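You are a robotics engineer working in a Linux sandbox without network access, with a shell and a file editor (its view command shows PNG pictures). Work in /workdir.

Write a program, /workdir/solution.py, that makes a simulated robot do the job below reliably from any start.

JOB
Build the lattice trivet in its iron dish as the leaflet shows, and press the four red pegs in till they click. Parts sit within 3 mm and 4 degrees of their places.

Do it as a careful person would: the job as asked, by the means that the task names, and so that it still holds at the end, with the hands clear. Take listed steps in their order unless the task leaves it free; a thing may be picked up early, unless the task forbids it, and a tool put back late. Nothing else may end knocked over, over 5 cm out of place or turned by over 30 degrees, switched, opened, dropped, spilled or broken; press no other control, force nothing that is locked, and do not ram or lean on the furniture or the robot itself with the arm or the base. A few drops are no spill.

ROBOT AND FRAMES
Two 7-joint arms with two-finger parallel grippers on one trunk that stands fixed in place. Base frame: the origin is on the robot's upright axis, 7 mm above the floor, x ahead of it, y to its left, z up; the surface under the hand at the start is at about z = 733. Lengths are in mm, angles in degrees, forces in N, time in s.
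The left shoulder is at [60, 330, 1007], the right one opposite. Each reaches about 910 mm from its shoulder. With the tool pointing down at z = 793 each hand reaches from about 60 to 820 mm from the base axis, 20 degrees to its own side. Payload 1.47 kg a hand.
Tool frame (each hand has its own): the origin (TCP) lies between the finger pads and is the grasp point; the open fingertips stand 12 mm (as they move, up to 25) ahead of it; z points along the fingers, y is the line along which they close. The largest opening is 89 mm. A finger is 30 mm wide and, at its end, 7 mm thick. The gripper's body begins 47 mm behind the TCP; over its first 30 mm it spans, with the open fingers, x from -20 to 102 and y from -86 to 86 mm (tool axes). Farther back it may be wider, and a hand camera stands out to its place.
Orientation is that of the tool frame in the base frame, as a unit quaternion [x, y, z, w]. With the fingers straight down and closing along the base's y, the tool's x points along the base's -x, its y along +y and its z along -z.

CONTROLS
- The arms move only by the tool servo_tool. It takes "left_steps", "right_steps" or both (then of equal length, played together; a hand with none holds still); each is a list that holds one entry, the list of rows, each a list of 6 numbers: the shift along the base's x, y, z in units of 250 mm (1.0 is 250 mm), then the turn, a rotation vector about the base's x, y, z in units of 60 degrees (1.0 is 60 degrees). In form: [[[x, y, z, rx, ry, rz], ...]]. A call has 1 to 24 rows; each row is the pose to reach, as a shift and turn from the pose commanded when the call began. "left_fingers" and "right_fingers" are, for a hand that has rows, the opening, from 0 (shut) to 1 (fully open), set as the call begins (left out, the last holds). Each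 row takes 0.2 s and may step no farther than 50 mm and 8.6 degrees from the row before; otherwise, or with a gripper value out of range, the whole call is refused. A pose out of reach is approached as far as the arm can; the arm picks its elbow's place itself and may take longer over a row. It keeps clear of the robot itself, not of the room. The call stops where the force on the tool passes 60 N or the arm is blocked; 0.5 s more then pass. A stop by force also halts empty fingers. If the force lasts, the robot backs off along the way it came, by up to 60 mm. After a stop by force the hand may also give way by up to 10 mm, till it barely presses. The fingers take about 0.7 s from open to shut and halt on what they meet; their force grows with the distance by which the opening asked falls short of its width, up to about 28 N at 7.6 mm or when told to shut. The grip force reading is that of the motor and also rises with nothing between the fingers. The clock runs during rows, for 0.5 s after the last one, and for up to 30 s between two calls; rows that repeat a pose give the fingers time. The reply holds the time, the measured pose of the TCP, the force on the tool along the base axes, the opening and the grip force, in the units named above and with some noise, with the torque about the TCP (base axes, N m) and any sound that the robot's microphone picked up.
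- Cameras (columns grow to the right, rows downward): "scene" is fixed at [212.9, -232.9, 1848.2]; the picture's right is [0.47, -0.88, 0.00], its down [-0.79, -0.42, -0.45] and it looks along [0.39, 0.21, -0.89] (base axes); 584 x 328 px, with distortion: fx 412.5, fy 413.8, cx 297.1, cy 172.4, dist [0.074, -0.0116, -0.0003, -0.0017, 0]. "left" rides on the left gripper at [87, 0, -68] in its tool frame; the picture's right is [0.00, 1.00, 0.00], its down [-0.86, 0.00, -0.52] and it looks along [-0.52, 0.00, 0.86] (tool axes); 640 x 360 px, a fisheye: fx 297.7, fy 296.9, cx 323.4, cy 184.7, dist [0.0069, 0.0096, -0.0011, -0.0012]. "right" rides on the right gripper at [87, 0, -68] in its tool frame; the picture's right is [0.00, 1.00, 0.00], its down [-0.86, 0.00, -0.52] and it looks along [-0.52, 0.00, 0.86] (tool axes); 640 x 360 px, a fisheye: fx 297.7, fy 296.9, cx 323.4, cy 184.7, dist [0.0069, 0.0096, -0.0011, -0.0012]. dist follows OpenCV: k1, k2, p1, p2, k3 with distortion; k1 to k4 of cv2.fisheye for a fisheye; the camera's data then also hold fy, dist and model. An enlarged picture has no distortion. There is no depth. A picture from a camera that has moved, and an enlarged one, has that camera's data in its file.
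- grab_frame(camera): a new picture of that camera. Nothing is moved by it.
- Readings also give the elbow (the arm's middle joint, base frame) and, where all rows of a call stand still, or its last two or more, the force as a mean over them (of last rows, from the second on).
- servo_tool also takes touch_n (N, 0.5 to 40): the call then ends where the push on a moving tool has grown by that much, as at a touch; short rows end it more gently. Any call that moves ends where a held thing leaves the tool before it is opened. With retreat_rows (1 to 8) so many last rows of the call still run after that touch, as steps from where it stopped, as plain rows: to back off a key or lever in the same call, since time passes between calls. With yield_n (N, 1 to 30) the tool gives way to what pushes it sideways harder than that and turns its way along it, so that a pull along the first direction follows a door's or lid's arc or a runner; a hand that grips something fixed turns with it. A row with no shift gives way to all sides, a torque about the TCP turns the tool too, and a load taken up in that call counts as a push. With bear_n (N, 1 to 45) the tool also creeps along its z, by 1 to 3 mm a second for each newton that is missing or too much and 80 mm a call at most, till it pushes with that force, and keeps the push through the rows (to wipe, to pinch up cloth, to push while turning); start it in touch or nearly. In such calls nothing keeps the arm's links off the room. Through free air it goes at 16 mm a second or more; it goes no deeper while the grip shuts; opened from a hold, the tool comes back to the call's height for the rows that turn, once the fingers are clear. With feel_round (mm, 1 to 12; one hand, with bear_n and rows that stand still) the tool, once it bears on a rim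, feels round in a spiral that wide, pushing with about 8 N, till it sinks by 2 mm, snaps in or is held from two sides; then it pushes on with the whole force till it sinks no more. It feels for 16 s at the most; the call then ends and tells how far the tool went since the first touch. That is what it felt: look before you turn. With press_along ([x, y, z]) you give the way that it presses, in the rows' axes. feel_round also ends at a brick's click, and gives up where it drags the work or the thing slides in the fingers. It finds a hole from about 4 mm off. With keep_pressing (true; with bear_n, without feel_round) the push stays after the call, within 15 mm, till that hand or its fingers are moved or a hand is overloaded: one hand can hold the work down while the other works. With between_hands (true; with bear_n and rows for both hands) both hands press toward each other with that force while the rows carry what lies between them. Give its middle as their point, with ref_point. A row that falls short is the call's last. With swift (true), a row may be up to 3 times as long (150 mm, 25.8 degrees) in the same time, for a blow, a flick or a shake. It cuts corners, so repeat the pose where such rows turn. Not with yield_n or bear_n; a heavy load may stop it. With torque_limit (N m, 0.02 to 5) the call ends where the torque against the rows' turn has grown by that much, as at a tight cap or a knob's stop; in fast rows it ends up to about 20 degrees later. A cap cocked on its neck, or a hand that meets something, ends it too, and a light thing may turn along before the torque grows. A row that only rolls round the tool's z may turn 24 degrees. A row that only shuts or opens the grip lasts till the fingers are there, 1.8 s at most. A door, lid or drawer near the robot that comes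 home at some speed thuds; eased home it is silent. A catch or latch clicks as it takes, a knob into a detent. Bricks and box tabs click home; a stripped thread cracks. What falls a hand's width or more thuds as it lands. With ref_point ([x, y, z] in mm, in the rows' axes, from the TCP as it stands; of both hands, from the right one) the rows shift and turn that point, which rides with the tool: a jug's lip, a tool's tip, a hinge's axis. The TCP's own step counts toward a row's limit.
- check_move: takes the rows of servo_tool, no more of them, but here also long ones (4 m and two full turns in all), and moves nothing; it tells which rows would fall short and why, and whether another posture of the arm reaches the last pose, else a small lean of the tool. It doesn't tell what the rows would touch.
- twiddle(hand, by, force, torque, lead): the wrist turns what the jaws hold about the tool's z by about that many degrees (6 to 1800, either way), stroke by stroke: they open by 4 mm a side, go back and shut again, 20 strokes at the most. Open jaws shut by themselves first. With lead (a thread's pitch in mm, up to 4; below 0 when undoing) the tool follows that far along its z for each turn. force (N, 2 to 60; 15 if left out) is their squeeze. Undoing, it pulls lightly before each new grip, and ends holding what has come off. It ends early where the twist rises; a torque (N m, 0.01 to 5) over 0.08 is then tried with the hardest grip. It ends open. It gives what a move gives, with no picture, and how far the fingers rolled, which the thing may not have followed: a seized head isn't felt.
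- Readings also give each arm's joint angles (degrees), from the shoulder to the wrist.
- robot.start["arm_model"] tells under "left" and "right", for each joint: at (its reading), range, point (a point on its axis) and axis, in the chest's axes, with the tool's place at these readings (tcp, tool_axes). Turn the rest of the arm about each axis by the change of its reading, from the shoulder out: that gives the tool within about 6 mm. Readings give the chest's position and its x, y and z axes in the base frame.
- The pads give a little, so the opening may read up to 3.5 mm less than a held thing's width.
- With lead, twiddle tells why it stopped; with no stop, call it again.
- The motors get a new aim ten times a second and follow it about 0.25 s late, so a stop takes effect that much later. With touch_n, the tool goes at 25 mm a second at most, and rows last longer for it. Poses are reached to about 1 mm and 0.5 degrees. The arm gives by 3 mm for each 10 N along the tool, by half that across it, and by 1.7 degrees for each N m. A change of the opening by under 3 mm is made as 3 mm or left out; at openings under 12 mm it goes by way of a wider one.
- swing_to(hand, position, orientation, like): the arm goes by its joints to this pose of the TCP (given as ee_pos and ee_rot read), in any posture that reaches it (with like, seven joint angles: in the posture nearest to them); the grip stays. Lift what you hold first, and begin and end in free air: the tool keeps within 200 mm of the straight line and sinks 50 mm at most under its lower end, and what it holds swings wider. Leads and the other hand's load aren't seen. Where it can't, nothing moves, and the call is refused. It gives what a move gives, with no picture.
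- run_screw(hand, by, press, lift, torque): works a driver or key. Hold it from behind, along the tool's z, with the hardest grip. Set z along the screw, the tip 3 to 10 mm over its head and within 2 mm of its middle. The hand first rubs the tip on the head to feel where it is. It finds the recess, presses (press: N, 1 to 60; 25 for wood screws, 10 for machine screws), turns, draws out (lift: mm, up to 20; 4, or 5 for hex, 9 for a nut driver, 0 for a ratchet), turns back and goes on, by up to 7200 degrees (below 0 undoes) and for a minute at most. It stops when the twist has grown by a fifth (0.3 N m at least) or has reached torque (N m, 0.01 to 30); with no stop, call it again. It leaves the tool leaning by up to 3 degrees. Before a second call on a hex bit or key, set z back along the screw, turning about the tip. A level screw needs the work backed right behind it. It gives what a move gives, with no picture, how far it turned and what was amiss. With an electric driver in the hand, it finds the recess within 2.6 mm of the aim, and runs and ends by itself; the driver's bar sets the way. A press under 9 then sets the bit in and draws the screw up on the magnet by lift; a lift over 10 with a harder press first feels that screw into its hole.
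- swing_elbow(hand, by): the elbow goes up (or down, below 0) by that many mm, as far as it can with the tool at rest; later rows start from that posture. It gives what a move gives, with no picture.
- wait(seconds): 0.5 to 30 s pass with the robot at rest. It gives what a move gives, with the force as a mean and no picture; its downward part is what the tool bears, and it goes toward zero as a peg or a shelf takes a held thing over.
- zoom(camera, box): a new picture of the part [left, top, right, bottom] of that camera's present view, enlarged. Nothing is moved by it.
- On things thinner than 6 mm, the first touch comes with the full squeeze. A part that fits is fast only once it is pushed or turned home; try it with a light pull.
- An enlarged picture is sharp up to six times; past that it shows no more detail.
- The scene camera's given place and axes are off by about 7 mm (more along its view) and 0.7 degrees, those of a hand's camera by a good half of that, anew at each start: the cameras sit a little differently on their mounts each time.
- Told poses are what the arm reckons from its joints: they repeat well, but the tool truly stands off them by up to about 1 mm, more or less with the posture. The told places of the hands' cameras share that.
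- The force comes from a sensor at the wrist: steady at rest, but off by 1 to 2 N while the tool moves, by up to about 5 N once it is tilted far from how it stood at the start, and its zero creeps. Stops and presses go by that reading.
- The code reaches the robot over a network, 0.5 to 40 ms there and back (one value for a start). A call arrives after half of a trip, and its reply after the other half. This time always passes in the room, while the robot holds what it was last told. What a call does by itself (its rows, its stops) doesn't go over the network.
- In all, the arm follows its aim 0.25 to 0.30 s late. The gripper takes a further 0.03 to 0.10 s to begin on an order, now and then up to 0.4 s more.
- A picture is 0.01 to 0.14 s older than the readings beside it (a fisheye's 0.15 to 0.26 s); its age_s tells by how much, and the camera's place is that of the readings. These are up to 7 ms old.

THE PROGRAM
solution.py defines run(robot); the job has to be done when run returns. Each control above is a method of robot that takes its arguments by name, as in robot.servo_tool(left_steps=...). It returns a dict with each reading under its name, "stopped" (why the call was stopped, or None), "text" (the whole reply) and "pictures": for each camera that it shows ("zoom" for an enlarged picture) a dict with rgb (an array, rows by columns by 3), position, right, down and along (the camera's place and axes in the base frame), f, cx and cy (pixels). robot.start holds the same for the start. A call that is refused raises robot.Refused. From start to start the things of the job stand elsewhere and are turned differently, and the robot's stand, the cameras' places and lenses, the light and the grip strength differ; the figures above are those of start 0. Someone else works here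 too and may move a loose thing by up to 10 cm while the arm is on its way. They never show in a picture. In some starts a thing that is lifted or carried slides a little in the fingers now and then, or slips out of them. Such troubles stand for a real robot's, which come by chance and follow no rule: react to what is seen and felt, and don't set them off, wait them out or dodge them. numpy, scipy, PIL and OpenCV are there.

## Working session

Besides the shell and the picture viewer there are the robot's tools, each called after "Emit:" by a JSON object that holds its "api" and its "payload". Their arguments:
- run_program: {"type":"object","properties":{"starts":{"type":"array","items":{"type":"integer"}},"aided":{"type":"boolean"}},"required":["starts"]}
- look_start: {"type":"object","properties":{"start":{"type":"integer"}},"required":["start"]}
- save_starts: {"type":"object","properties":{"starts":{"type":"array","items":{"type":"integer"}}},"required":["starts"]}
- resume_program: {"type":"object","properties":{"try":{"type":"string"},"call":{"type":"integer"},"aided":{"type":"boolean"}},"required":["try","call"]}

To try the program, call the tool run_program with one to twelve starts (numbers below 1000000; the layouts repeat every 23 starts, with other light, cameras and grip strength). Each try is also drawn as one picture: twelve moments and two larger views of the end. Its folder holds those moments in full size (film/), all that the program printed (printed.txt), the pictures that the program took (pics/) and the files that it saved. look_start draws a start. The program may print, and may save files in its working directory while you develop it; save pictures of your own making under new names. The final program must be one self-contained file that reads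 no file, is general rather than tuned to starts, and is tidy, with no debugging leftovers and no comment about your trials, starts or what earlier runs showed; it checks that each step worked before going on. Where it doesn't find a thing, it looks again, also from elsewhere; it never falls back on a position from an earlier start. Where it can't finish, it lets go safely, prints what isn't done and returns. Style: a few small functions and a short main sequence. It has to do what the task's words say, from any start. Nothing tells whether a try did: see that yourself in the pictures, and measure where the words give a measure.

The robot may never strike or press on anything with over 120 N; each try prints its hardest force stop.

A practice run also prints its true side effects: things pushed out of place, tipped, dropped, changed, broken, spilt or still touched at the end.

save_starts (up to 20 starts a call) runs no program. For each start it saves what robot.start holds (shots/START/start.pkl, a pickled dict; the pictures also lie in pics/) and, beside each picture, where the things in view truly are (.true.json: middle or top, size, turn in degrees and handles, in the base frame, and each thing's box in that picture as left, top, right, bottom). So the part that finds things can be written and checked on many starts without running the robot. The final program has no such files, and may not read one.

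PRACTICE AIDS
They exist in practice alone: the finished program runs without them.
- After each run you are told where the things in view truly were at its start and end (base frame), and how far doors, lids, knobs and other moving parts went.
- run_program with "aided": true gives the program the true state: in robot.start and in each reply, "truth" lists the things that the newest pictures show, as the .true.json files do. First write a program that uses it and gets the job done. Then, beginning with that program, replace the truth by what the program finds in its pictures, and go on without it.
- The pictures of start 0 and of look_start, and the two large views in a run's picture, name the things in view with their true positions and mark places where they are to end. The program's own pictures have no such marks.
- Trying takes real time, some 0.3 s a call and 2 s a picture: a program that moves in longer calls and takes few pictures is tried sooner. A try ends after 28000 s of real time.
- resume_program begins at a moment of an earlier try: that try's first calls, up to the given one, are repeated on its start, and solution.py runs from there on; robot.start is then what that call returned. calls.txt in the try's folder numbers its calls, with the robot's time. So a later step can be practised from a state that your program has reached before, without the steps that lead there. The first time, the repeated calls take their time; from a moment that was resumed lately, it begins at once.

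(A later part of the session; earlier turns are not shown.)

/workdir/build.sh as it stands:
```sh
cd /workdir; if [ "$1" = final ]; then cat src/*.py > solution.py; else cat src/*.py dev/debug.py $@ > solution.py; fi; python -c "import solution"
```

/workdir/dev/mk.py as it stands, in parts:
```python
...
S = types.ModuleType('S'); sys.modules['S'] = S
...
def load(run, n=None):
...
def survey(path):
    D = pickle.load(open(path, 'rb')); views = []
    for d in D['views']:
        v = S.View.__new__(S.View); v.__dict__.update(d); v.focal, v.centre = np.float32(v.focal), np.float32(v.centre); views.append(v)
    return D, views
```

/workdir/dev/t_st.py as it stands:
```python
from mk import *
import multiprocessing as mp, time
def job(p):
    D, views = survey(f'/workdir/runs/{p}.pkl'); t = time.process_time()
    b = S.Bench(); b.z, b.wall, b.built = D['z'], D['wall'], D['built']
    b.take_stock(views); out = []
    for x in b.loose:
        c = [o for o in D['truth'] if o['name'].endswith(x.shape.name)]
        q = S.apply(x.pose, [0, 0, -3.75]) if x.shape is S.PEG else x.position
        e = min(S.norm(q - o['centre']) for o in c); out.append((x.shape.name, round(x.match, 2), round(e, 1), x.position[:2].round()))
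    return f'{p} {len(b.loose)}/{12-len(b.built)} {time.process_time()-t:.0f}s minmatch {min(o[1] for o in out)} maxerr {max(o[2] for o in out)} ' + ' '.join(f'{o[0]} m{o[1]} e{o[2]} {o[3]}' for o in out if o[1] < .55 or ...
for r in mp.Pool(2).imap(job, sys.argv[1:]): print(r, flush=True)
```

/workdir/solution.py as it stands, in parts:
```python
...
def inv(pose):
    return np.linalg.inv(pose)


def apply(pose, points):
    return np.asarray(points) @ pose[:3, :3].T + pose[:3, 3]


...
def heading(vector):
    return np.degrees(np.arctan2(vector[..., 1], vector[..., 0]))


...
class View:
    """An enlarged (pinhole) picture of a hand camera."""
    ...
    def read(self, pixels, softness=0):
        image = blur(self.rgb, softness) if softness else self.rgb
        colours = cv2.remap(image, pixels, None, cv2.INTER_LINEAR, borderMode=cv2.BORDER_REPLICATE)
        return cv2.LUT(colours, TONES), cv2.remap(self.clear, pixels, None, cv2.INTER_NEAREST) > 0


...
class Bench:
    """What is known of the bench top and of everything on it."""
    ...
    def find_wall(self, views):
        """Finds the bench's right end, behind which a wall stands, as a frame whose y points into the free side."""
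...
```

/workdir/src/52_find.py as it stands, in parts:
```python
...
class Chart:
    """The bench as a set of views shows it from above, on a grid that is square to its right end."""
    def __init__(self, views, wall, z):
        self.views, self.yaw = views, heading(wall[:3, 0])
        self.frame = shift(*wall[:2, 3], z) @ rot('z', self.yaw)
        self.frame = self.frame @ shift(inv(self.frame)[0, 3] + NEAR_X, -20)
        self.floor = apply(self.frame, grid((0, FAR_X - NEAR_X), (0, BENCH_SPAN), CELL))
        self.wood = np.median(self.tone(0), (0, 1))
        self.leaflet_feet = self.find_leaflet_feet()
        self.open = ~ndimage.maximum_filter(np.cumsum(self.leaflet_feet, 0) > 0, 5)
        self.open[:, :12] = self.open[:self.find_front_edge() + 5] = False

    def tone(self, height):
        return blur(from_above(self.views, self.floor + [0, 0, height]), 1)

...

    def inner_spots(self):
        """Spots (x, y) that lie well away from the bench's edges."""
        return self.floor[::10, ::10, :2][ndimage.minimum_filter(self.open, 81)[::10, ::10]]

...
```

```bash
cd /workdir; grep -E "FORCED|TROUBLE|red peg \[|plan_(taking|giving|direct) [a-z]* [0-9]|>> (set_d|put|hand)|draw|Error|one:" runs/053_start97/log.txt | grep -v "\-1\.\] m=" | sed 's/array//g; s/ t[0-9]*\]/]/; s/  */ /g' | cut -c1-130
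```

```text
[0] plan plan_giving left 2.2 0.1s (([872., 144., 793.]), ([ 0.68, -0.18, -0.71]), ([ -6., 0., -33.]), 6.0)
[0] plan plan_giving left 2.4 0.1s (([856., 176., 794.]), ([ 0.36, -0.34, -0.87]), ([ 5., 0., -34.]), 6.0)
[0] plan plan_giving left 0.0 0.1s (([455., 19., 789.]), ([-0., -0., -1.]), ([ 0., 0., -29.]), 6.0)
[0] plan plan_giving left 3.8 0.0s (([621., 216., 777.]), ([-0., 0., -1.]), ([ 20., 0., -20.]), 6.0)
[0] plan plan_giving right 0.0 0.1s (([455., 19., 789.]), ([-0., -0., -1.]), ([ 0., 0., -29.]), 6.0)
[13] FORCED DROP [ 855.16 -405.81 748.37]
[15] TROUBLE the red peg slipped out of the right hand
[82] red peg [641. 209. 757.] 154 [-1. 0. -0.] m=0.72 [-0.7 0.3 0.4 85.4]
[82] plan plan_giving left 2.5 0.1s (([855., 172., 794.]), ([ 0.48, 0.14, -0.87]), ([ 5., 0., -34.]), 6.0)
[82] plan plan_giving left 2.2 0.1s (([872., 144., 793.]), ([ 0.68, -0.19, -0.71]), ([ -6., 0., -33.]), 6.0)
[82] plan plan_giving left 3.8 0.0s (([622., 216., 777.]), ([-0., 0., -1.]), ([ 20., 0., -20.]), 6.0)
[82] plan plan_giving right 2.4 0.1s (([ 849., -405., 793.]), ([ 0.33, -0.09, -0.94]), ([ -4., 0., -33.]), 6.0)
[91] >> hand_over []
[108] >> put_in_place [7]
[134] plan plan_giving left 2.5 0.1s (([855., 172., 794.]), ([ 0.48, 0.14, -0.87]), ([ 5., 0., -34.]), 6.0)
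[134] plan plan_giving left 3.8 0.0s (([622., 216., 777.]), ([-0., 0., -1.]), ([ 20., 0., -20.]), 6.0)
[134] plan plan_giving right 2.4 0.1s (([ 849., -405., 793.]), ([ 0.33, -0.09, -0.94]), ([ -4., 0., -33.]), 6.0)
[145] TROUBLE the right arm has no clear way to [ 836. -377. 816.]
[145] TROUBLE the right arm has no clear way to [ 849. -379. 816.]
[145] TROUBLE the right arm has no clear way to [ 840. -395. 816.]
[145] TROUBLE the right arm has no clear way to [ 855. -389. 816.]
[145] TROUBLE the right arm has no clear way to [ 811. -392. 816.]
[145] TROUBLE the right arm has no clear way to [ 834. -374. 816.]
[145] TROUBLE the right arm has no clear way to [ 844. -389. 816.]
[145] TROUBLE the right arm has no clear way to [ 861. -376. 816.]
[145] TROUBLE the right arm has no clear way to [ 862. -381. 816.]
[145] TROUBLE the right arm has no clear way to [ 810. -385. 816.]
[145] TROUBLE the right arm has no clear way to [ 839. -381. 816.]
[145] TROUBLE the right arm has no clear way to [ 826. -386. 816.]
[145] TROUBLE the right arm has no clear way to [ 840. -387. 816.]
[145] TROUBLE the right arm has no clear way to [ 832. -379. 816.]
[145] TROUBLE the right arm has no clear way to [ 841. -391. 816.]
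[145] TROUBLE the right arm has no clear way to [ 864. -390. 816.]
[145] TROUBLE the right arm has no clear way to [ 827. -381. 816.]
[145] TROUBLE the right arm has no clear way to [ 853. -387. 816.]
[145] TROUBLE the right arm has no clear way to [ 814. -382. 816.]
[145] TROUBLE the right arm has no clear way to [ 807. -389. 816.]
[145] TROUBLE the right arm has no clear way to [ 854. -390. 816.]
[145] TROUBLE the right arm has no clear way to [ 840. -380. 816.]
[145] TROUBLE the right arm has no clear way to [ 847. -378. 816.]
[145] TROUBLE the right arm has no clear way to [ 865. -395. 816.]
[145] TROUBLE the right arm has no clear way to [ 849. -388. 816.]
[145] TROUBLE the right arm has no clear way to [ 846. -390. 816.]
[145] TROUBLE the right arm has no clear way to [ 820. -381. 816.]
[145] TROUBLE the right arm has no clear way to [ 811. -373. 816.]
[145] TROUBLE the right arm has no clear way to [ 843. -384. 816.]
[145] TROUBLE the right arm has no clear way to [ 808. -377. 816.]
[145] TROUBLE the right arm has no clear way to [ 824. -382. 816.]
[145] TROUBLE the right arm has no clear way to [ 862. -373. 816.]
[145] TROUBLE the right arm has no clear way to [ 804. -377. 816.]
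[145] TROUBLE the right arm has no clear way to [ 799. -397. 816.]
[145] TROUBLE the right arm has no clear way to [ 857. -379. 816.]
[145] TROUBLE the right arm has no clear way to [ 797. -380. 816.]
[145] TROUBLE the right arm has no clear way to [ 821. -383. 816.]
[145] TROUBLE the right arm has no clear way to [ 796. -395. 816.]
[145] TROUBLE the right arm has no clear way to [ 820. -375. 816.]
[145] TROUBLE the right arm has no clear way to [ 865. -379. 816.]
[145] TROUBLE the right arm has no clear way to [ 821. -383. 816.]
[145] TROUBLE the right arm has no clear way to [ 843. -384. 816.]
[145] TROUBLE the right arm has no clear way to [ 861. -376. 816.]
[145] TROUBLE the right arm has no clear way to [ 859. -381. 816.]
[145] TROUBLE the right arm has no clear way to [ 832. -381. 816.]
[145] TROUBLE the right arm has no clear way to [ 821. -381. 816.]
[145] TROUBLE the right arm has no clear way to [ 853. -375. 816.]
[145] TROUBLE the right arm has no clear way to [ 808. -384. 816.]
[145] TROUBLE the right arm has no clear way to [ 811. -383. 816.]
[145] TROUBLE the right arm has no clear way to [ 800. -385. 816.]
[145] TROUBLE the right arm has no clear way to [ 861. -372. 816.]
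[145] TROUBLE the right arm has no clear way to [ 811. -374. 816.]
[145] TROUBLE the right arm has no clear way to [ 807. -388. 816.]
[145] TROUBLE the right arm has no clear way to [ 836. -395. 816.]
[145] TROUBLE the right arm has no clear way to [ 838. -392. 816.]
[145] TROUBLE the right arm has no clear way to [ 813. -375. 816.]
[145] TROUBLE the right arm has no clear way to [ 828. -390. 816.]
[145] TROUBLE the right arm has no clear way to [ 810. -390. 816.]
[145] TROUBLE the right arm has no clear way to [ 819. -377. 816.]
[145] TROUBLE the right arm has no clear way to [ 857. -394. 816.]
[145] TROUBLE the right arm has no clear way to [ 862. -396. 816.]
[145] TROUBLE the right arm has no clear way to [ 796. -393. 816.]
[145] FORCED DROP [790.66 -79.37 748.36]
[147] TROUBLE the red peg slipped out of the right hand
[213] red peg [641. 209. 757.] 159 [-1. 0. -0.] m=0.70 [ -0.8 0.4 0.4 -89.9]
[213] plan plan_giving left 2.4 0.1s (([856., 176., 794.]), ([ 0.36, -0.35, -0.87]), ([ 5., 0., -34.]), 6.0)
[213] plan plan_giving left 3.8 0.0s (([622., 216., 777.]), ([-0., 0., -1.]), ([ 20., 0., -20.]), 6.0)
[213] plan plan_giving right 2.6 0.2s (([ 847., -405., 793.]), ([ 0.71, 0.02, -0.71]), ([ -6., 0., -33.]), 6.0)
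[222] >> hand_over []
[242] >> put_in_place [8]
[269] plan plan_giving left 3.8 0.0s (([622., 216., 777.]), ([-0., 0., -1.]), ([ 20., 0., -20.]), 6.0)
[269] plan plan_giving right 2.6 0.2s (([ 847., -405., 793.]), ([ 0.71, 0.02, -0.71]), ([ -6., 0., -33.]), 6.0)
[279] TROUBLE the right arm has no clear way to [ 859. -394. 816.]
[279] TROUBLE the right arm has no clear way to [ 814. -393. 816.]
[279] TROUBLE the right arm has no clear way to [ 797. -398. 816.]
[279] TROUBLE the right arm has no clear way to [ 828. -396. 816.]
[279] TROUBLE the right arm has no clear way to [ 844. -395. 816.]
[279] TROUBLE the right arm has no clear way to [ 822. -393. 816.]
[279] TROUBLE the right arm has no clear way to [ 800. -393. 816.]
[279] TROUBLE the right arm has no clear way to [ 807. -393. 816.]
[279] TROUBLE the right arm has no clear way to [ 862. -397. 816.]
[279] TROUBLE the right arm has no clear way to [ 851. -396. 816.]
[279] TROUBLE the right arm has no clear way to [ 864. -398. 816.]
[279] TROUBLE the right arm has no clear way to [ 854. -394. 816.]
[279] TROUBLE the right arm has no clear way to [ 857. -396. 816.]
[279] TROUBLE the right arm has no clear way to [ 796. -397. 816.]
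[279] TROUBLE the right arm has no clear way to [ 834. -399. 816.]
[279] FORCED DROP [ 853.71 -513.05 748.35]
[281] TROUBLE the red peg slipped out of the right hand
[347] red peg [ 850. -389. 757.] 100 [-1. 0. -0.] m=0.69 [ 0.2 1.6 0.4 -88.5]
[347] red peg [641. 209. 757.] 158 [-1. 0. -0.] m=0.67 [-0.7 0.5 0.4 88.5]
[347] plan plan_giving left 3.8 0.0s (([622., 217., 777.]), ([-0., 0., -1.]), ([ 20., 0., -20.]), 6.0)
[356] >> hand_over []
[372] >> put_in_place [9]
[395] plan plan_taking right 9.8 0.1s (([ 839., -388., 779.]), ([ 0.69, 0.15, -0.71]), ([-24., -5., -4.]), 29.5)
[396] TROUBLE the right arm has no clear way to [ 839. -388. 829.]
[462] red peg [ 850. -389. 757.] 107 [-1. -0. -0.] m=0.74 [ 0.4 1.6 0.3 -81.5]
[462] plan plan_taking right 9.3 0.1s (([ 839., -388., 779.]), ([ 0.69, 0.15, -0.71]), ([-24., -5., -4.]), 29.5)
[474] FORCED DROP [ 837.56 -395.27 748.33]
[476] TROUBLE the red peg slipped out of the right hand
[543] red peg [ 820. -365. 757.] 124 [-1. 0. 0.] m=0.64 [ 0.3 0.3 0.4 -88.9]
[543] TROUBLE the red peg is out of reach
[609] red peg [ 820. -365. 757.] 117 [-1. -0. 0.] m=0.71 [ 0.3 0.3 0.4 83.7]
[609] TROUBLE the red peg is out of reach
[675] red peg [1007. -351. 757.] 169 [-1. -0. -0.] m=0.67 [180.9 18. 0.3 -43.9]
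[675] TROUBLE the red peg is out of reach
Not done: red peg.
```

```bash
cd /workdir/dev; ls ../runs/053_start97/*.pkl | tr '\n' ' '; cat > t_y.py <<'E'
from mk import *
import cv2
ims = []
for p in sys.argv[1:]:
    D, views = survey(f'../runs/{p}.pkl'); c = S.Chart(views, D['wall'], D['z'])
    im = (np.exp(c.tone(0)) - 12).clip(0, 255).astype(np.uint8); im[~c.open] //= 2; im[c.leaflet_feet] = (0, 255, 0); ims.append(im[::-1, ::-1])
cv2.imwrite('v_y.png', np.hstack(ims)[..., ::-1])
E
python t_y.py 053_start97/survey6 053_start97/survey7
```

```text
../runs/053_start97/survey1.pkl ../runs/053_start97/survey2.pkl ../runs/053_start97/survey3.pkl ../runs/053_start97/survey4.pkl ../runs/053_start97/survey5.pkl ../runs/053_start97/survey6.pkl ../runs/053_start97/survey7.pkl 
```

View /workdir/dev/v_y.png

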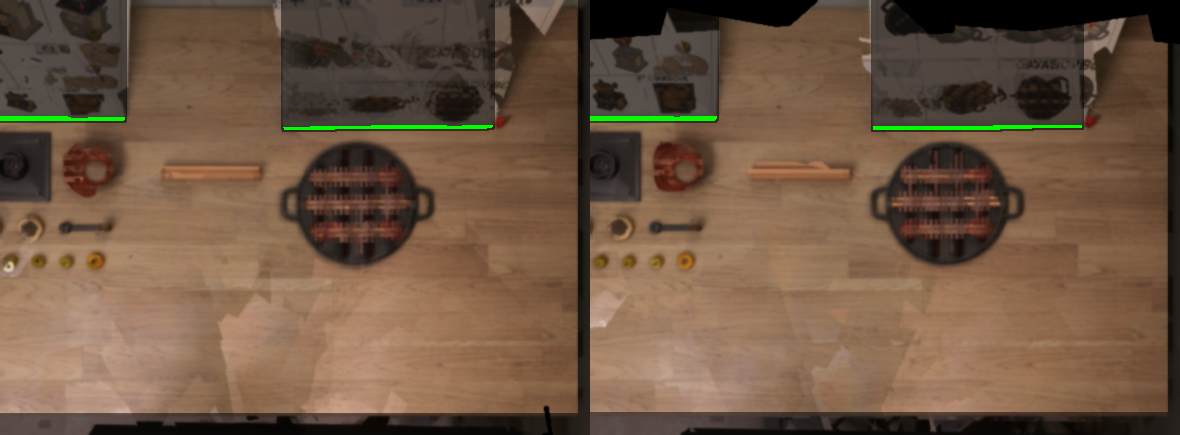

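```bash
cd /workdir; python - <<'E'
def sub(f, a, b):
    s = open(f).read(); assert s.count(a) == 1, (f, a, s.count(a)); open(f, 'w').write(s.replace(a, b))
f = 'src/52_find.py'
sub(f, "        self.open = ~ndimage.maximum_filter(np.cumsum(self.leaflet_feet, 0) > 0, 5)\n", "        self.open = ~self.behind_leaflets()\n")
sub(f, "    def inner_spots(self):", '''    def behind_leaflets(self):
        """The cells that the leaflets may hide: a wedge that widens from each foot."""
        depth = np.cumsum(np.cumsum(self.leaflet_feet, 0) > 0, 0)
        aside, nearest = ndimage.distance_transform_edt(depth == 0, return_indices=True)
        return aside <= 2 + depth[tuple(nearest)] / 4

    def inner_spots(self):''')
E
sed -i 's|then cat src/\*.py > solution.py; else|then python -c "import glob; open(\\"solution.py\\", \\"w\\").write(\\"\\".join(open(f).read() for f in sorted(glob.glob(\\"src/*.py\\"))).rstrip() + chr(10))"; else|' build.sh
cat > dev/lint.py <<'E'
import re
s = open('/workdir/solution.py').read()
names = re.findall(r'(?:def|class) (\w+)', s) + re.findall(r'(?<!cv2\.)\b([A-Z][A-Z_]+)\b', s) + re.findall(r'self\.(\w+)', s)
print(len(s.splitlines()), [n for n in set(names) if len(re.findall(r'\b' + n + r'\b', s)) < 2], [l for l in s.splitlines() if len(l) > 120], re.findall(r'open\(|truth|pickle|imwrite', s))
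E
bash build.sh final; python dev/lint.py; cd dev; cat > t_wall3.py <<'E'
from mk import *
import json, cv2
for d in sorted(glob.glob('../runs/048_*') + glob.glob('../runs/050_*')):
    p = sorted(glob.glob(d + '/pics/*zoom*.json'))[0]; j = json.load(open(p)); j['rgb'] = cv2.imread(p[:-5] + '.png')[..., ::-1].copy()
    R = eval(open(sorted(glob.glob(d + '/state*'))[0]).read()); dish = np.array(R['dish'][1])
    b = S.Bench(); b.find_wall([S.View(j, 'right', np.array(R['arms'][1]['mount']), np.eye(4), 88.8)])
    print(f'{(S.heading(b.wall[:3, 0]) - S.heading(dish[:3, 0]) + 45) % 90 - 45:.1f}/{S.apply(S.inv(b.wall), dish[:3, 3])[1]:.0f}', end='  ')
E
python t_wall3.py; echo; OMP_NUM_THREADS=1 python t_st.py 053_start97/survey7 050_start16/survey2 048_start97/survey2 048_start93/survey2 048_start75/survey2 050_start14/survey2; cp -r ../src src_backup_054
```

```text
1624 ['TCP', '__lt__', '__bool__'] [] []
0.0/449  -1.3/451  0.7/437  -0.2/441  -0.8/443  0.2/451  -0.2/435  -0.6/462  -2.0/464  0.2/451  -0.6/457  -1.2/442  
053_start97/survey7 2/2 7s minmatch 0.6 maxerr 0.8 
050_start16/survey2 12/12 36s minmatch 0.59 maxerr 0.8 
048_start97/survey2 12/12 35s minmatch 0.66 maxerr 1.0 
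048_start93/survey2 12/12 36s minmatch 0.61 maxerr 1.5 
048_start75/survey2 12/12 36s minmatch 0.63 maxerr 1.1 
050_start14/survey2 12/12 36s minmatch 0.63 maxerr 1.8 
```

Emit:
{"api": "run_program", "payload": {"starts": [18,19,20,21,22]}}

```text
start 18: the program ran to its end; ended at 1091 s after 542 calls; force stops 0; side effects: none; picture: runs/054_start18/film.png
truly, at the start (base frame, mm): short maple slat middle [396.0, 109.0, 759.0], turned -123.0 degrees; long maple slat middle [595.0, 239.0, 759.0], turned -89.0 degrees; short maple slat middle [503.0, 239.0, 759.0], turned -94.0 degrees; short walnut slat middle [382.0, -206.0, 759.0], turned -50.0 degrees; long walnut slat middle [459.0, -404.0, 759.0], turned 153.0 degrees; long walnut slat middle [614.0, -400.0, 759.0], turned 105.0 degrees; short walnut slat middle [716.0, -326.0, 759.0], turned 110.0 degrees; red peg middle [753.0, 266.0, 764.0], turned 5.0 degrees; red peg middle [355.0, 247.0, 764.0], turned 80.0 degrees; red peg middle [452.0, -123.0, 764.0], turned -96.0 degrees; red peg middle [804.0, 340.0, 764.0], turned 138.0 degrees; trivet dish middle [627.0, -84.0, 758.0], turned -89.0 degrees
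truly, at the end (base frame, mm): short maple slat middle [574.0, -83.0, 766.0], turned -90.0 degrees; long maple slat middle [626.0, -83.0, 766.0], turned -90.0 degrees; short maple slat middle [678.0, -83.0, 766.0], turned -90.0 degrees; short walnut slat middle [626.0, -11.0, 766.0], turned 0.0 degrees; long walnut slat middle [626.0, -59.0, 766.0], turned 180.0 degrees; long walnut slat middle [626.0, -107.0, 766.0], turned 0.0 degrees; short walnut slat middle [626.0, -155.0, 766.0], turned -180.0 degrees; red peg middle [677.0, -155.0, 774.0], turned -96.0 degrees; red peg middle [573.0, -155.0, 774.0], turned 19.0 degrees; red peg middle [574.0, -11.0, 774.0], turned -9.0 degrees; red peg middle [678.0, -11.0, 773.0], turned 177.0 degrees; thumb nut middle [501.0, 491.0, 756.0], turned -89.0 degrees; thumb nut middle [500.0, 547.0, 756.0], turned -89.0 degrees; setting wheel middle [504.0, 434.0, 754.0], turned -89.0 degrees; thumb nut middle [498.0, 603.0, 756.0], turned -89.0 degrees; burr spindle middle [567.0, 563.0, 815.0], turned -89.0 degrees
Setback: the left arm has no clear way to [800. 339. 843.].
Done: the lattice is built and all four pegs have clicked.

start 19: the program ran to its end; ended at 873 s after 462 calls; force stops 0; side effects: none; picture: runs/054_start19/film.png
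truly, at the start (base frame, mm): short maple slat middle [569.0, 134.0, 743.0], turned -107.0 degrees; long maple slat middle [482.0, 62.0, 743.0], turned 88.0 degrees; short maple slat middle [632.0, 119.0, 743.0], turned -100.0 degrees; short walnut slat middle [458.0, -541.0, 743.0], turned -96.0 degrees; long walnut slat middle [607.0, -532.0, 743.0], turned -102.0 degrees; long walnut slat middle [687.0, -487.0, 743.0], turned -103.0 degrees; short walnut slat middle [390.0, -245.0, 743.0], turned 61.0 degrees; red peg middle [620.0, 247.0, 748.0], turned -82.0 degrees; red peg middle [673.0, 11.0, 748.0], turned 134.0 degrees; red peg middle [502.0, -207.0, 748.0], turned -38.0 degrees; red peg middle [895.0, 100.0, 748.0], turned -151.0 degrees; setting wheel middle [601.0, 325.0, 738.0], turned -95.0 degrees; mill crank middle [669.0, 336.0, 750.0], turned -95.0 degrees; thumb nut middle [604.0, 382.0, 740.0], turned -95.0 degrees; peg block middle [753.0, 81.0, 744.0], turned -95.0 degrees; trivet dish middle [668.0, -203.0, 742.0], turned -95.0 degrees
truly, at the end (base frame, mm): short maple slat middle [616.0, -198.0, 750.0], turned -95.0 degrees; long maple slat middle [668.0, -202.0, 750.0], turned 85.0 degrees; short maple slat middle [719.0, -207.0, 750.0], turned -95.0 degrees; short walnut slat middle [674.0, -131.0, 750.0], turned 175.0 degrees; long walnut slat middle [670.0, -178.0, 750.0], turned 175.0 degrees; long walnut slat middle [665.0, -226.0, 750.0], turned 175.0 degrees; short walnut slat middle [661.0, -274.0, 750.0], turned -5.0 degrees; red peg middle [610.0, -270.0, 758.0], turned 168.0 degrees; red peg middle [622.0, -126.0, 758.0], turned 71.0 degrees; red peg middle [713.0, -279.0, 758.0], turned 93.0 degrees; red peg middle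 [726.0, -136.0, 758.0], turned 55.0 degrees; thumb nut middle [614.0, 494.0, 740.0], turned -95.0 degrees; thumb nut middle [609.0, 438.0, 740.0], turned -95.0 degrees; thumb nut middle [619.0, 549.0, 740.0], turned -95.0 degrees; thumb nut middle [604.0, 382.0, 740.0], turned -95.0 degrees; burr spindle middle [678.0, 447.0, 799.0], turned -95.0 degrees
Done: the lattice is built and all four pegs have clicked.

start 20: the program ran to its end; ended at 934 s after 474 calls; force stops 0; side effects: none; picture: runs/054_start20/film.png
truly, at the start (base frame, mm): short maple slat middle [411.0, -103.0, 754.0], turned -123.0 degrees; long maple slat middle [637.0, 190.0, 754.0], turned -91.0 degrees; short maple slat middle [556.0, 198.0, 754.0], turned -77.0 degrees; short walnut slat middle [563.0, -342.0, 754.0], turned -99.0 degrees; long walnut slat middle [419.0, -369.0, 754.0], turned 139.0 degrees; long walnut slat middle [738.0, -422.0, 754.0], turned -102.0 degrees; short walnut slat middle [670.0, -349.0, 754.0], turned -87.0 degrees; red peg middle [782.0, 259.0, 758.0], turned 110.0 degrees; red peg middle [786.0, 195.0, 758.0], turned 172.0 degrees; red peg middle [802.0, 278.0, 758.0], turned -5.0 degrees; red peg middle [420.0, 157.0, 758.0], turned 11.0 degrees; thumb nut middle [559.0, 540.0, 750.0], turned -93.0 degrees; thumb nut middle [562.0, 596.0, 750.0], turned -93.0 degrees; thumb nut middle [556.0, 485.0, 750.0], turned -93.0 degrees; thumb nut middle [566.0, 652.0, 750.0], turned -93.0 degrees; burr spindle middle [628.0, 552.0, 809.0], turned -93.0 degrees
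truly, at the end (base frame, mm): short maple slat middle [586.0, -94.0, 761.0], turned -94.0 degrees; long maple slat middle [638.0, -97.0, 761.0], turned -94.0 degrees; short maple slat middle [690.0, -101.0, 761.0], turned -94.0 degrees; short walnut slat middle [634.0, -169.0, 761.0], turned 177.0 degrees; long walnut slat middle [639.0, -74.0, 761.0], turned 177.0 degrees; long walnut slat middle [637.0, -121.0, 761.0], turned 177.0 degrees; short walnut slat middle [643.0, -26.0, 761.0], turned -4.0 degrees; red peg middle [685.0, -173.0, 768.0], turned -145.0 degrees; red peg middle [590.0, -23.0, 768.0], turned 129.0 degrees; red peg middle [694.0, -29.0, 768.0], turned -74.0 degrees; red peg middle [582.0, -167.0, 768.0], turned -45.0 degrees; thumb nut middle [556.0, 485.0, 750.0], turned -93.0 degrees; thumb nut middle [559.0, 540.0, 750.0], turned -93.0 degrees; setting wheel middle [555.0, 428.0, 749.0], turned -93.0 degrees; thumb nut middle [562.0, 596.0, 750.0], turned -93.0 degrees; burr spindle middle [628.0, 552.0, 809.0], turned -93.0 degrees
Done: the lattice is built and all four pegs have clicked.

start 21: the program ran to its end; ended at 1079 s after 545 calls; force stops 0; side effects: none; picture: runs/054_start21/film.png
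truly, at the start (base frame, mm): short maple slat middle [549.0, 242.0, 754.0], turned 97.0 degrees; long maple slat middle [655.0, 227.0, 754.0], turned -85.0 degrees; short maple slat middle [595.0, 304.0, 754.0], turned -75.0 degrees; short walnut slat middle [840.0, -317.0, 754.0], turned -55.0 degrees; long walnut slat middle [465.0, -374.0, 754.0], turned -16.0 degrees; long walnut slat middle [762.0, -334.0, 754.0], turned -85.0 degrees; short walnut slat middle [627.0, -337.0, 754.0], turned -57.0 degrees; red peg middle [780.0, 350.0, 759.0], turned -30.0 degrees; red peg middle [544.0, 113.0, 759.0], turned 0.0 degrees; red peg middle [430.0, 114.0, 759.0], turned -177.0 degrees; red peg middle [821.0, 271.0, 759.0], turned 45.0 degrees; trivet dish middle [690.0, -61.0, 753.0], turned -85.0 degrees; peg block middle [725.0, 233.0, 755.0], turned -85.0 degrees; setting wheel middle [533.0, 448.0, 749.0], turned -85.0 degrees; mill crank middle [597.0, 470.0, 760.0], turned -85.0 degrees
truly, at the end (base frame, mm): short maple slat middle [742.0, -57.0, 761.0], turned 95.0 degrees; long maple slat middle [690.0, -61.0, 761.0], turned -85.0 degrees; short maple slat middle [638.0, -66.0, 761.0], turned -85.0 degrees; short walnut slat middle [684.0, 11.0, 761.0], turned 5.0 degrees; long walnut slat middle [691.0, -85.0, 761.0], turned 5.0 degrees; long walnut slat middle [687.0, -37.0, 761.0], turned -175.0 degrees; short walnut slat middle [696.0, -133.0, 761.0], turned 5.0 degrees; red peg middle [748.0, -128.0, 768.0], turned 125.0 degrees; red peg middle [644.0, -137.0, 768.0], turned 72.0 degrees; red peg middle [632.0, 6.0, 768.0], turned -73.0 degrees; red peg middle [735.0, 15.0, 768.0], turned 50.0 degrees; thumb nut middle [526.0, 504.0, 750.0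], turned -85.0 degrees; thumb nut middle [522.0, 560.0, 750.0], turned -85.0 degrees; setting wheel middle [533.0, 448.0, 749.0], turned -85.0 degrees; thumb nut middle [517.0, 616.0, 750.0], turned -85.0 degrees; burr spindle middle [588.0, 581.0, 809.0], turned -85.0 degrees
Setback: the short walnut slat slipped out of the right hand.
Done: the lattice is built and all four pegs have clicked.

start 22: the program ran to its end; ended at 950 s after 478 calls; force stops 0; side effects: none; picture: runs/054_start22/film.png
truly, at the start (base frame, mm): short maple slat middle [433.0, 163.0, 760.0], turned -82.0 degrees; long maple slat middle [650.0, 289.0, 760.0], turned -82.0 degrees; short maple slat middle [577.0, 247.0, 760.0], turned -93.0 degrees; short walnut slat middle [491.0, -166.0, 760.0], turned -70.0 degrees; long walnut slat middle [641.0, -337.0, 760.0], turned 104.0 degrees; long walnut slat middle [830.0, -301.0, 760.0], turned -152.0 degrees; short walnut slat middle [688.0, -287.0, 760.0], turned -79.0 degrees; red peg middle [514.0, 333.0, 765.0], turned 87.0 degrees; red peg middle [729.0, 337.0, 765.0], turned 154.0 degrees; red peg middle [500.0, 111.0, 765.0], turned 78.0 degrees; red peg middle [468.0, -27.0, 765.0], turned 45.0 degrees; thumb nut middle [480.0, 600.0, 756.0], turned -83.0 degrees; thumb nut middle [473.0, 656.0, 756.0], turned -83.0 degrees; burr spindle middle [545.0, 623.0, 815.0], turned -83.0 degrees; thumb nut middle [486.0, 545.0, 756.0], turned -83.0 degrees; thumb nut middle [466.0, 712.0, 756.0], turned -83.0 degrees
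truly, at the end (base frame, mm): short maple slat middle [618.0, -20.0, 767.0], turned -83.0 degrees; long maple slat middle [669.0, -14.0, 767.0], turned -83.0 degrees; short maple slat middle [721.0, -8.0, 767.0], turned -83.0 degrees; short walnut slat middle [661.0, 57.0, 767.0], turned 7.0 degrees; long walnut slat middle [672.0, -38.0, 767.0], turned 7.0 degrees; long walnut slat middle [666.0, 10.0, 767.0], turned -173.0 degrees; short walnut slat middle [678.0, -85.0, 767.0], turned 7.0 degrees; red peg middle [712.0, 63.0, 774.0], turned 11.0 degrees; red peg middle [609.0, 51.0, 774.0], turned -147.0 degrees; red peg middle [626.0, -92.0, 774.0], turned 17.0 degrees; red peg middle [729.0, -80.0, 774.0], turned 7.0 degrees; thumb nut middle [486.0, 545.0, 756.0], turned -83.0 degrees; setting wheel middle [495.0, 488.0, 755.0], turned -83.0 degrees; thumb nut middle [480.0, 600.0, 756.0], turned -83.0 degrees; mill crank middle [558.0, 513.0, 766.0], turned -83.0 degrees; burr spindle middle [545.0, 623.0, 815.0], turned -83.0 degrees
Done: the lattice is built and all four pegs have clicked.
```

```bash
cd /workdir && wc -l solution.py && md5sum solution.py && ls runs | tail -12 && python dev/lint.py; sed -n 1,60p solution.py
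```

```text
1624 solution.py
b024b37cd7ce0a0142b57a2f7b8e52c1  solution.py
050_start14
050_start15
050_start16
050_start184
051_start15
052_start15
053_start97
054_start18
054_start19
054_start20
054_start21
054_start22
1624 ['TCP', '__bool__', '__lt__'] [] []
"""Builds the lattice trivet: three maple slats, four walnut slats, four pegs.

Lengths are in mm, angles in degrees, and a pose is a 4 x 4 matrix.
"""
import itertools
import re
from contextlib import suppress
from dataclasses import dataclass

import cv2
import numpy as np
from scipy import fft, ndimage
from scipy.optimize import least_squares
from scipy.spatial import cKDTree
from scipy.spatial.transform import Rotation


class Trouble(Exception):
    """A step that did not work out."""


# ---------------------------------------------------------------- geometry

def rot(axis, degrees):
    """Pose, or array of poses, turned about one coordinate axis."""
    angle = np.radians(degrees)
    i, j = {'x': (1, 2), 'y': (2, 0), 'z': (0, 1)}[axis]
    pose = np.tile(np.eye(4), np.shape(angle) + (1, 1))
    pose[..., i, i] = pose[..., j, j] = np.cos(angle)
    pose[..., j, i], pose[..., i, j] = np.sin(angle), -np.sin(angle)
    return pose


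def shift(x=0.0, y=0.0, z=0.0):
    pose = np.eye(4)
    pose[:3, 3] = x, y, z
    return pose


def from_twist(twist):
    """Pose from a shift and a rotation vector."""
    pose = shift(*twist[:3])
    pose[:3, :3] = cv2.Rodrigues(np.radians(twist[3:6]))[0]
    return pose


def twist_to(goal, start):
    """Shift and rotation vector, in base axes, that lead from start to goal."""
    turn = Rotation.from_matrix(goal[:3, :3] @ start[:3, :3].T)
    return np.r_[goal[:3, 3] - start[:3, 3], turn.as_rotvec(degrees=True)]


def inv(pose):
    return np.linalg.inv(pose)


def apply(pose, points):
    return np.asarray(points) @ pose[:3, :3].T + pose[:3, 3]
```

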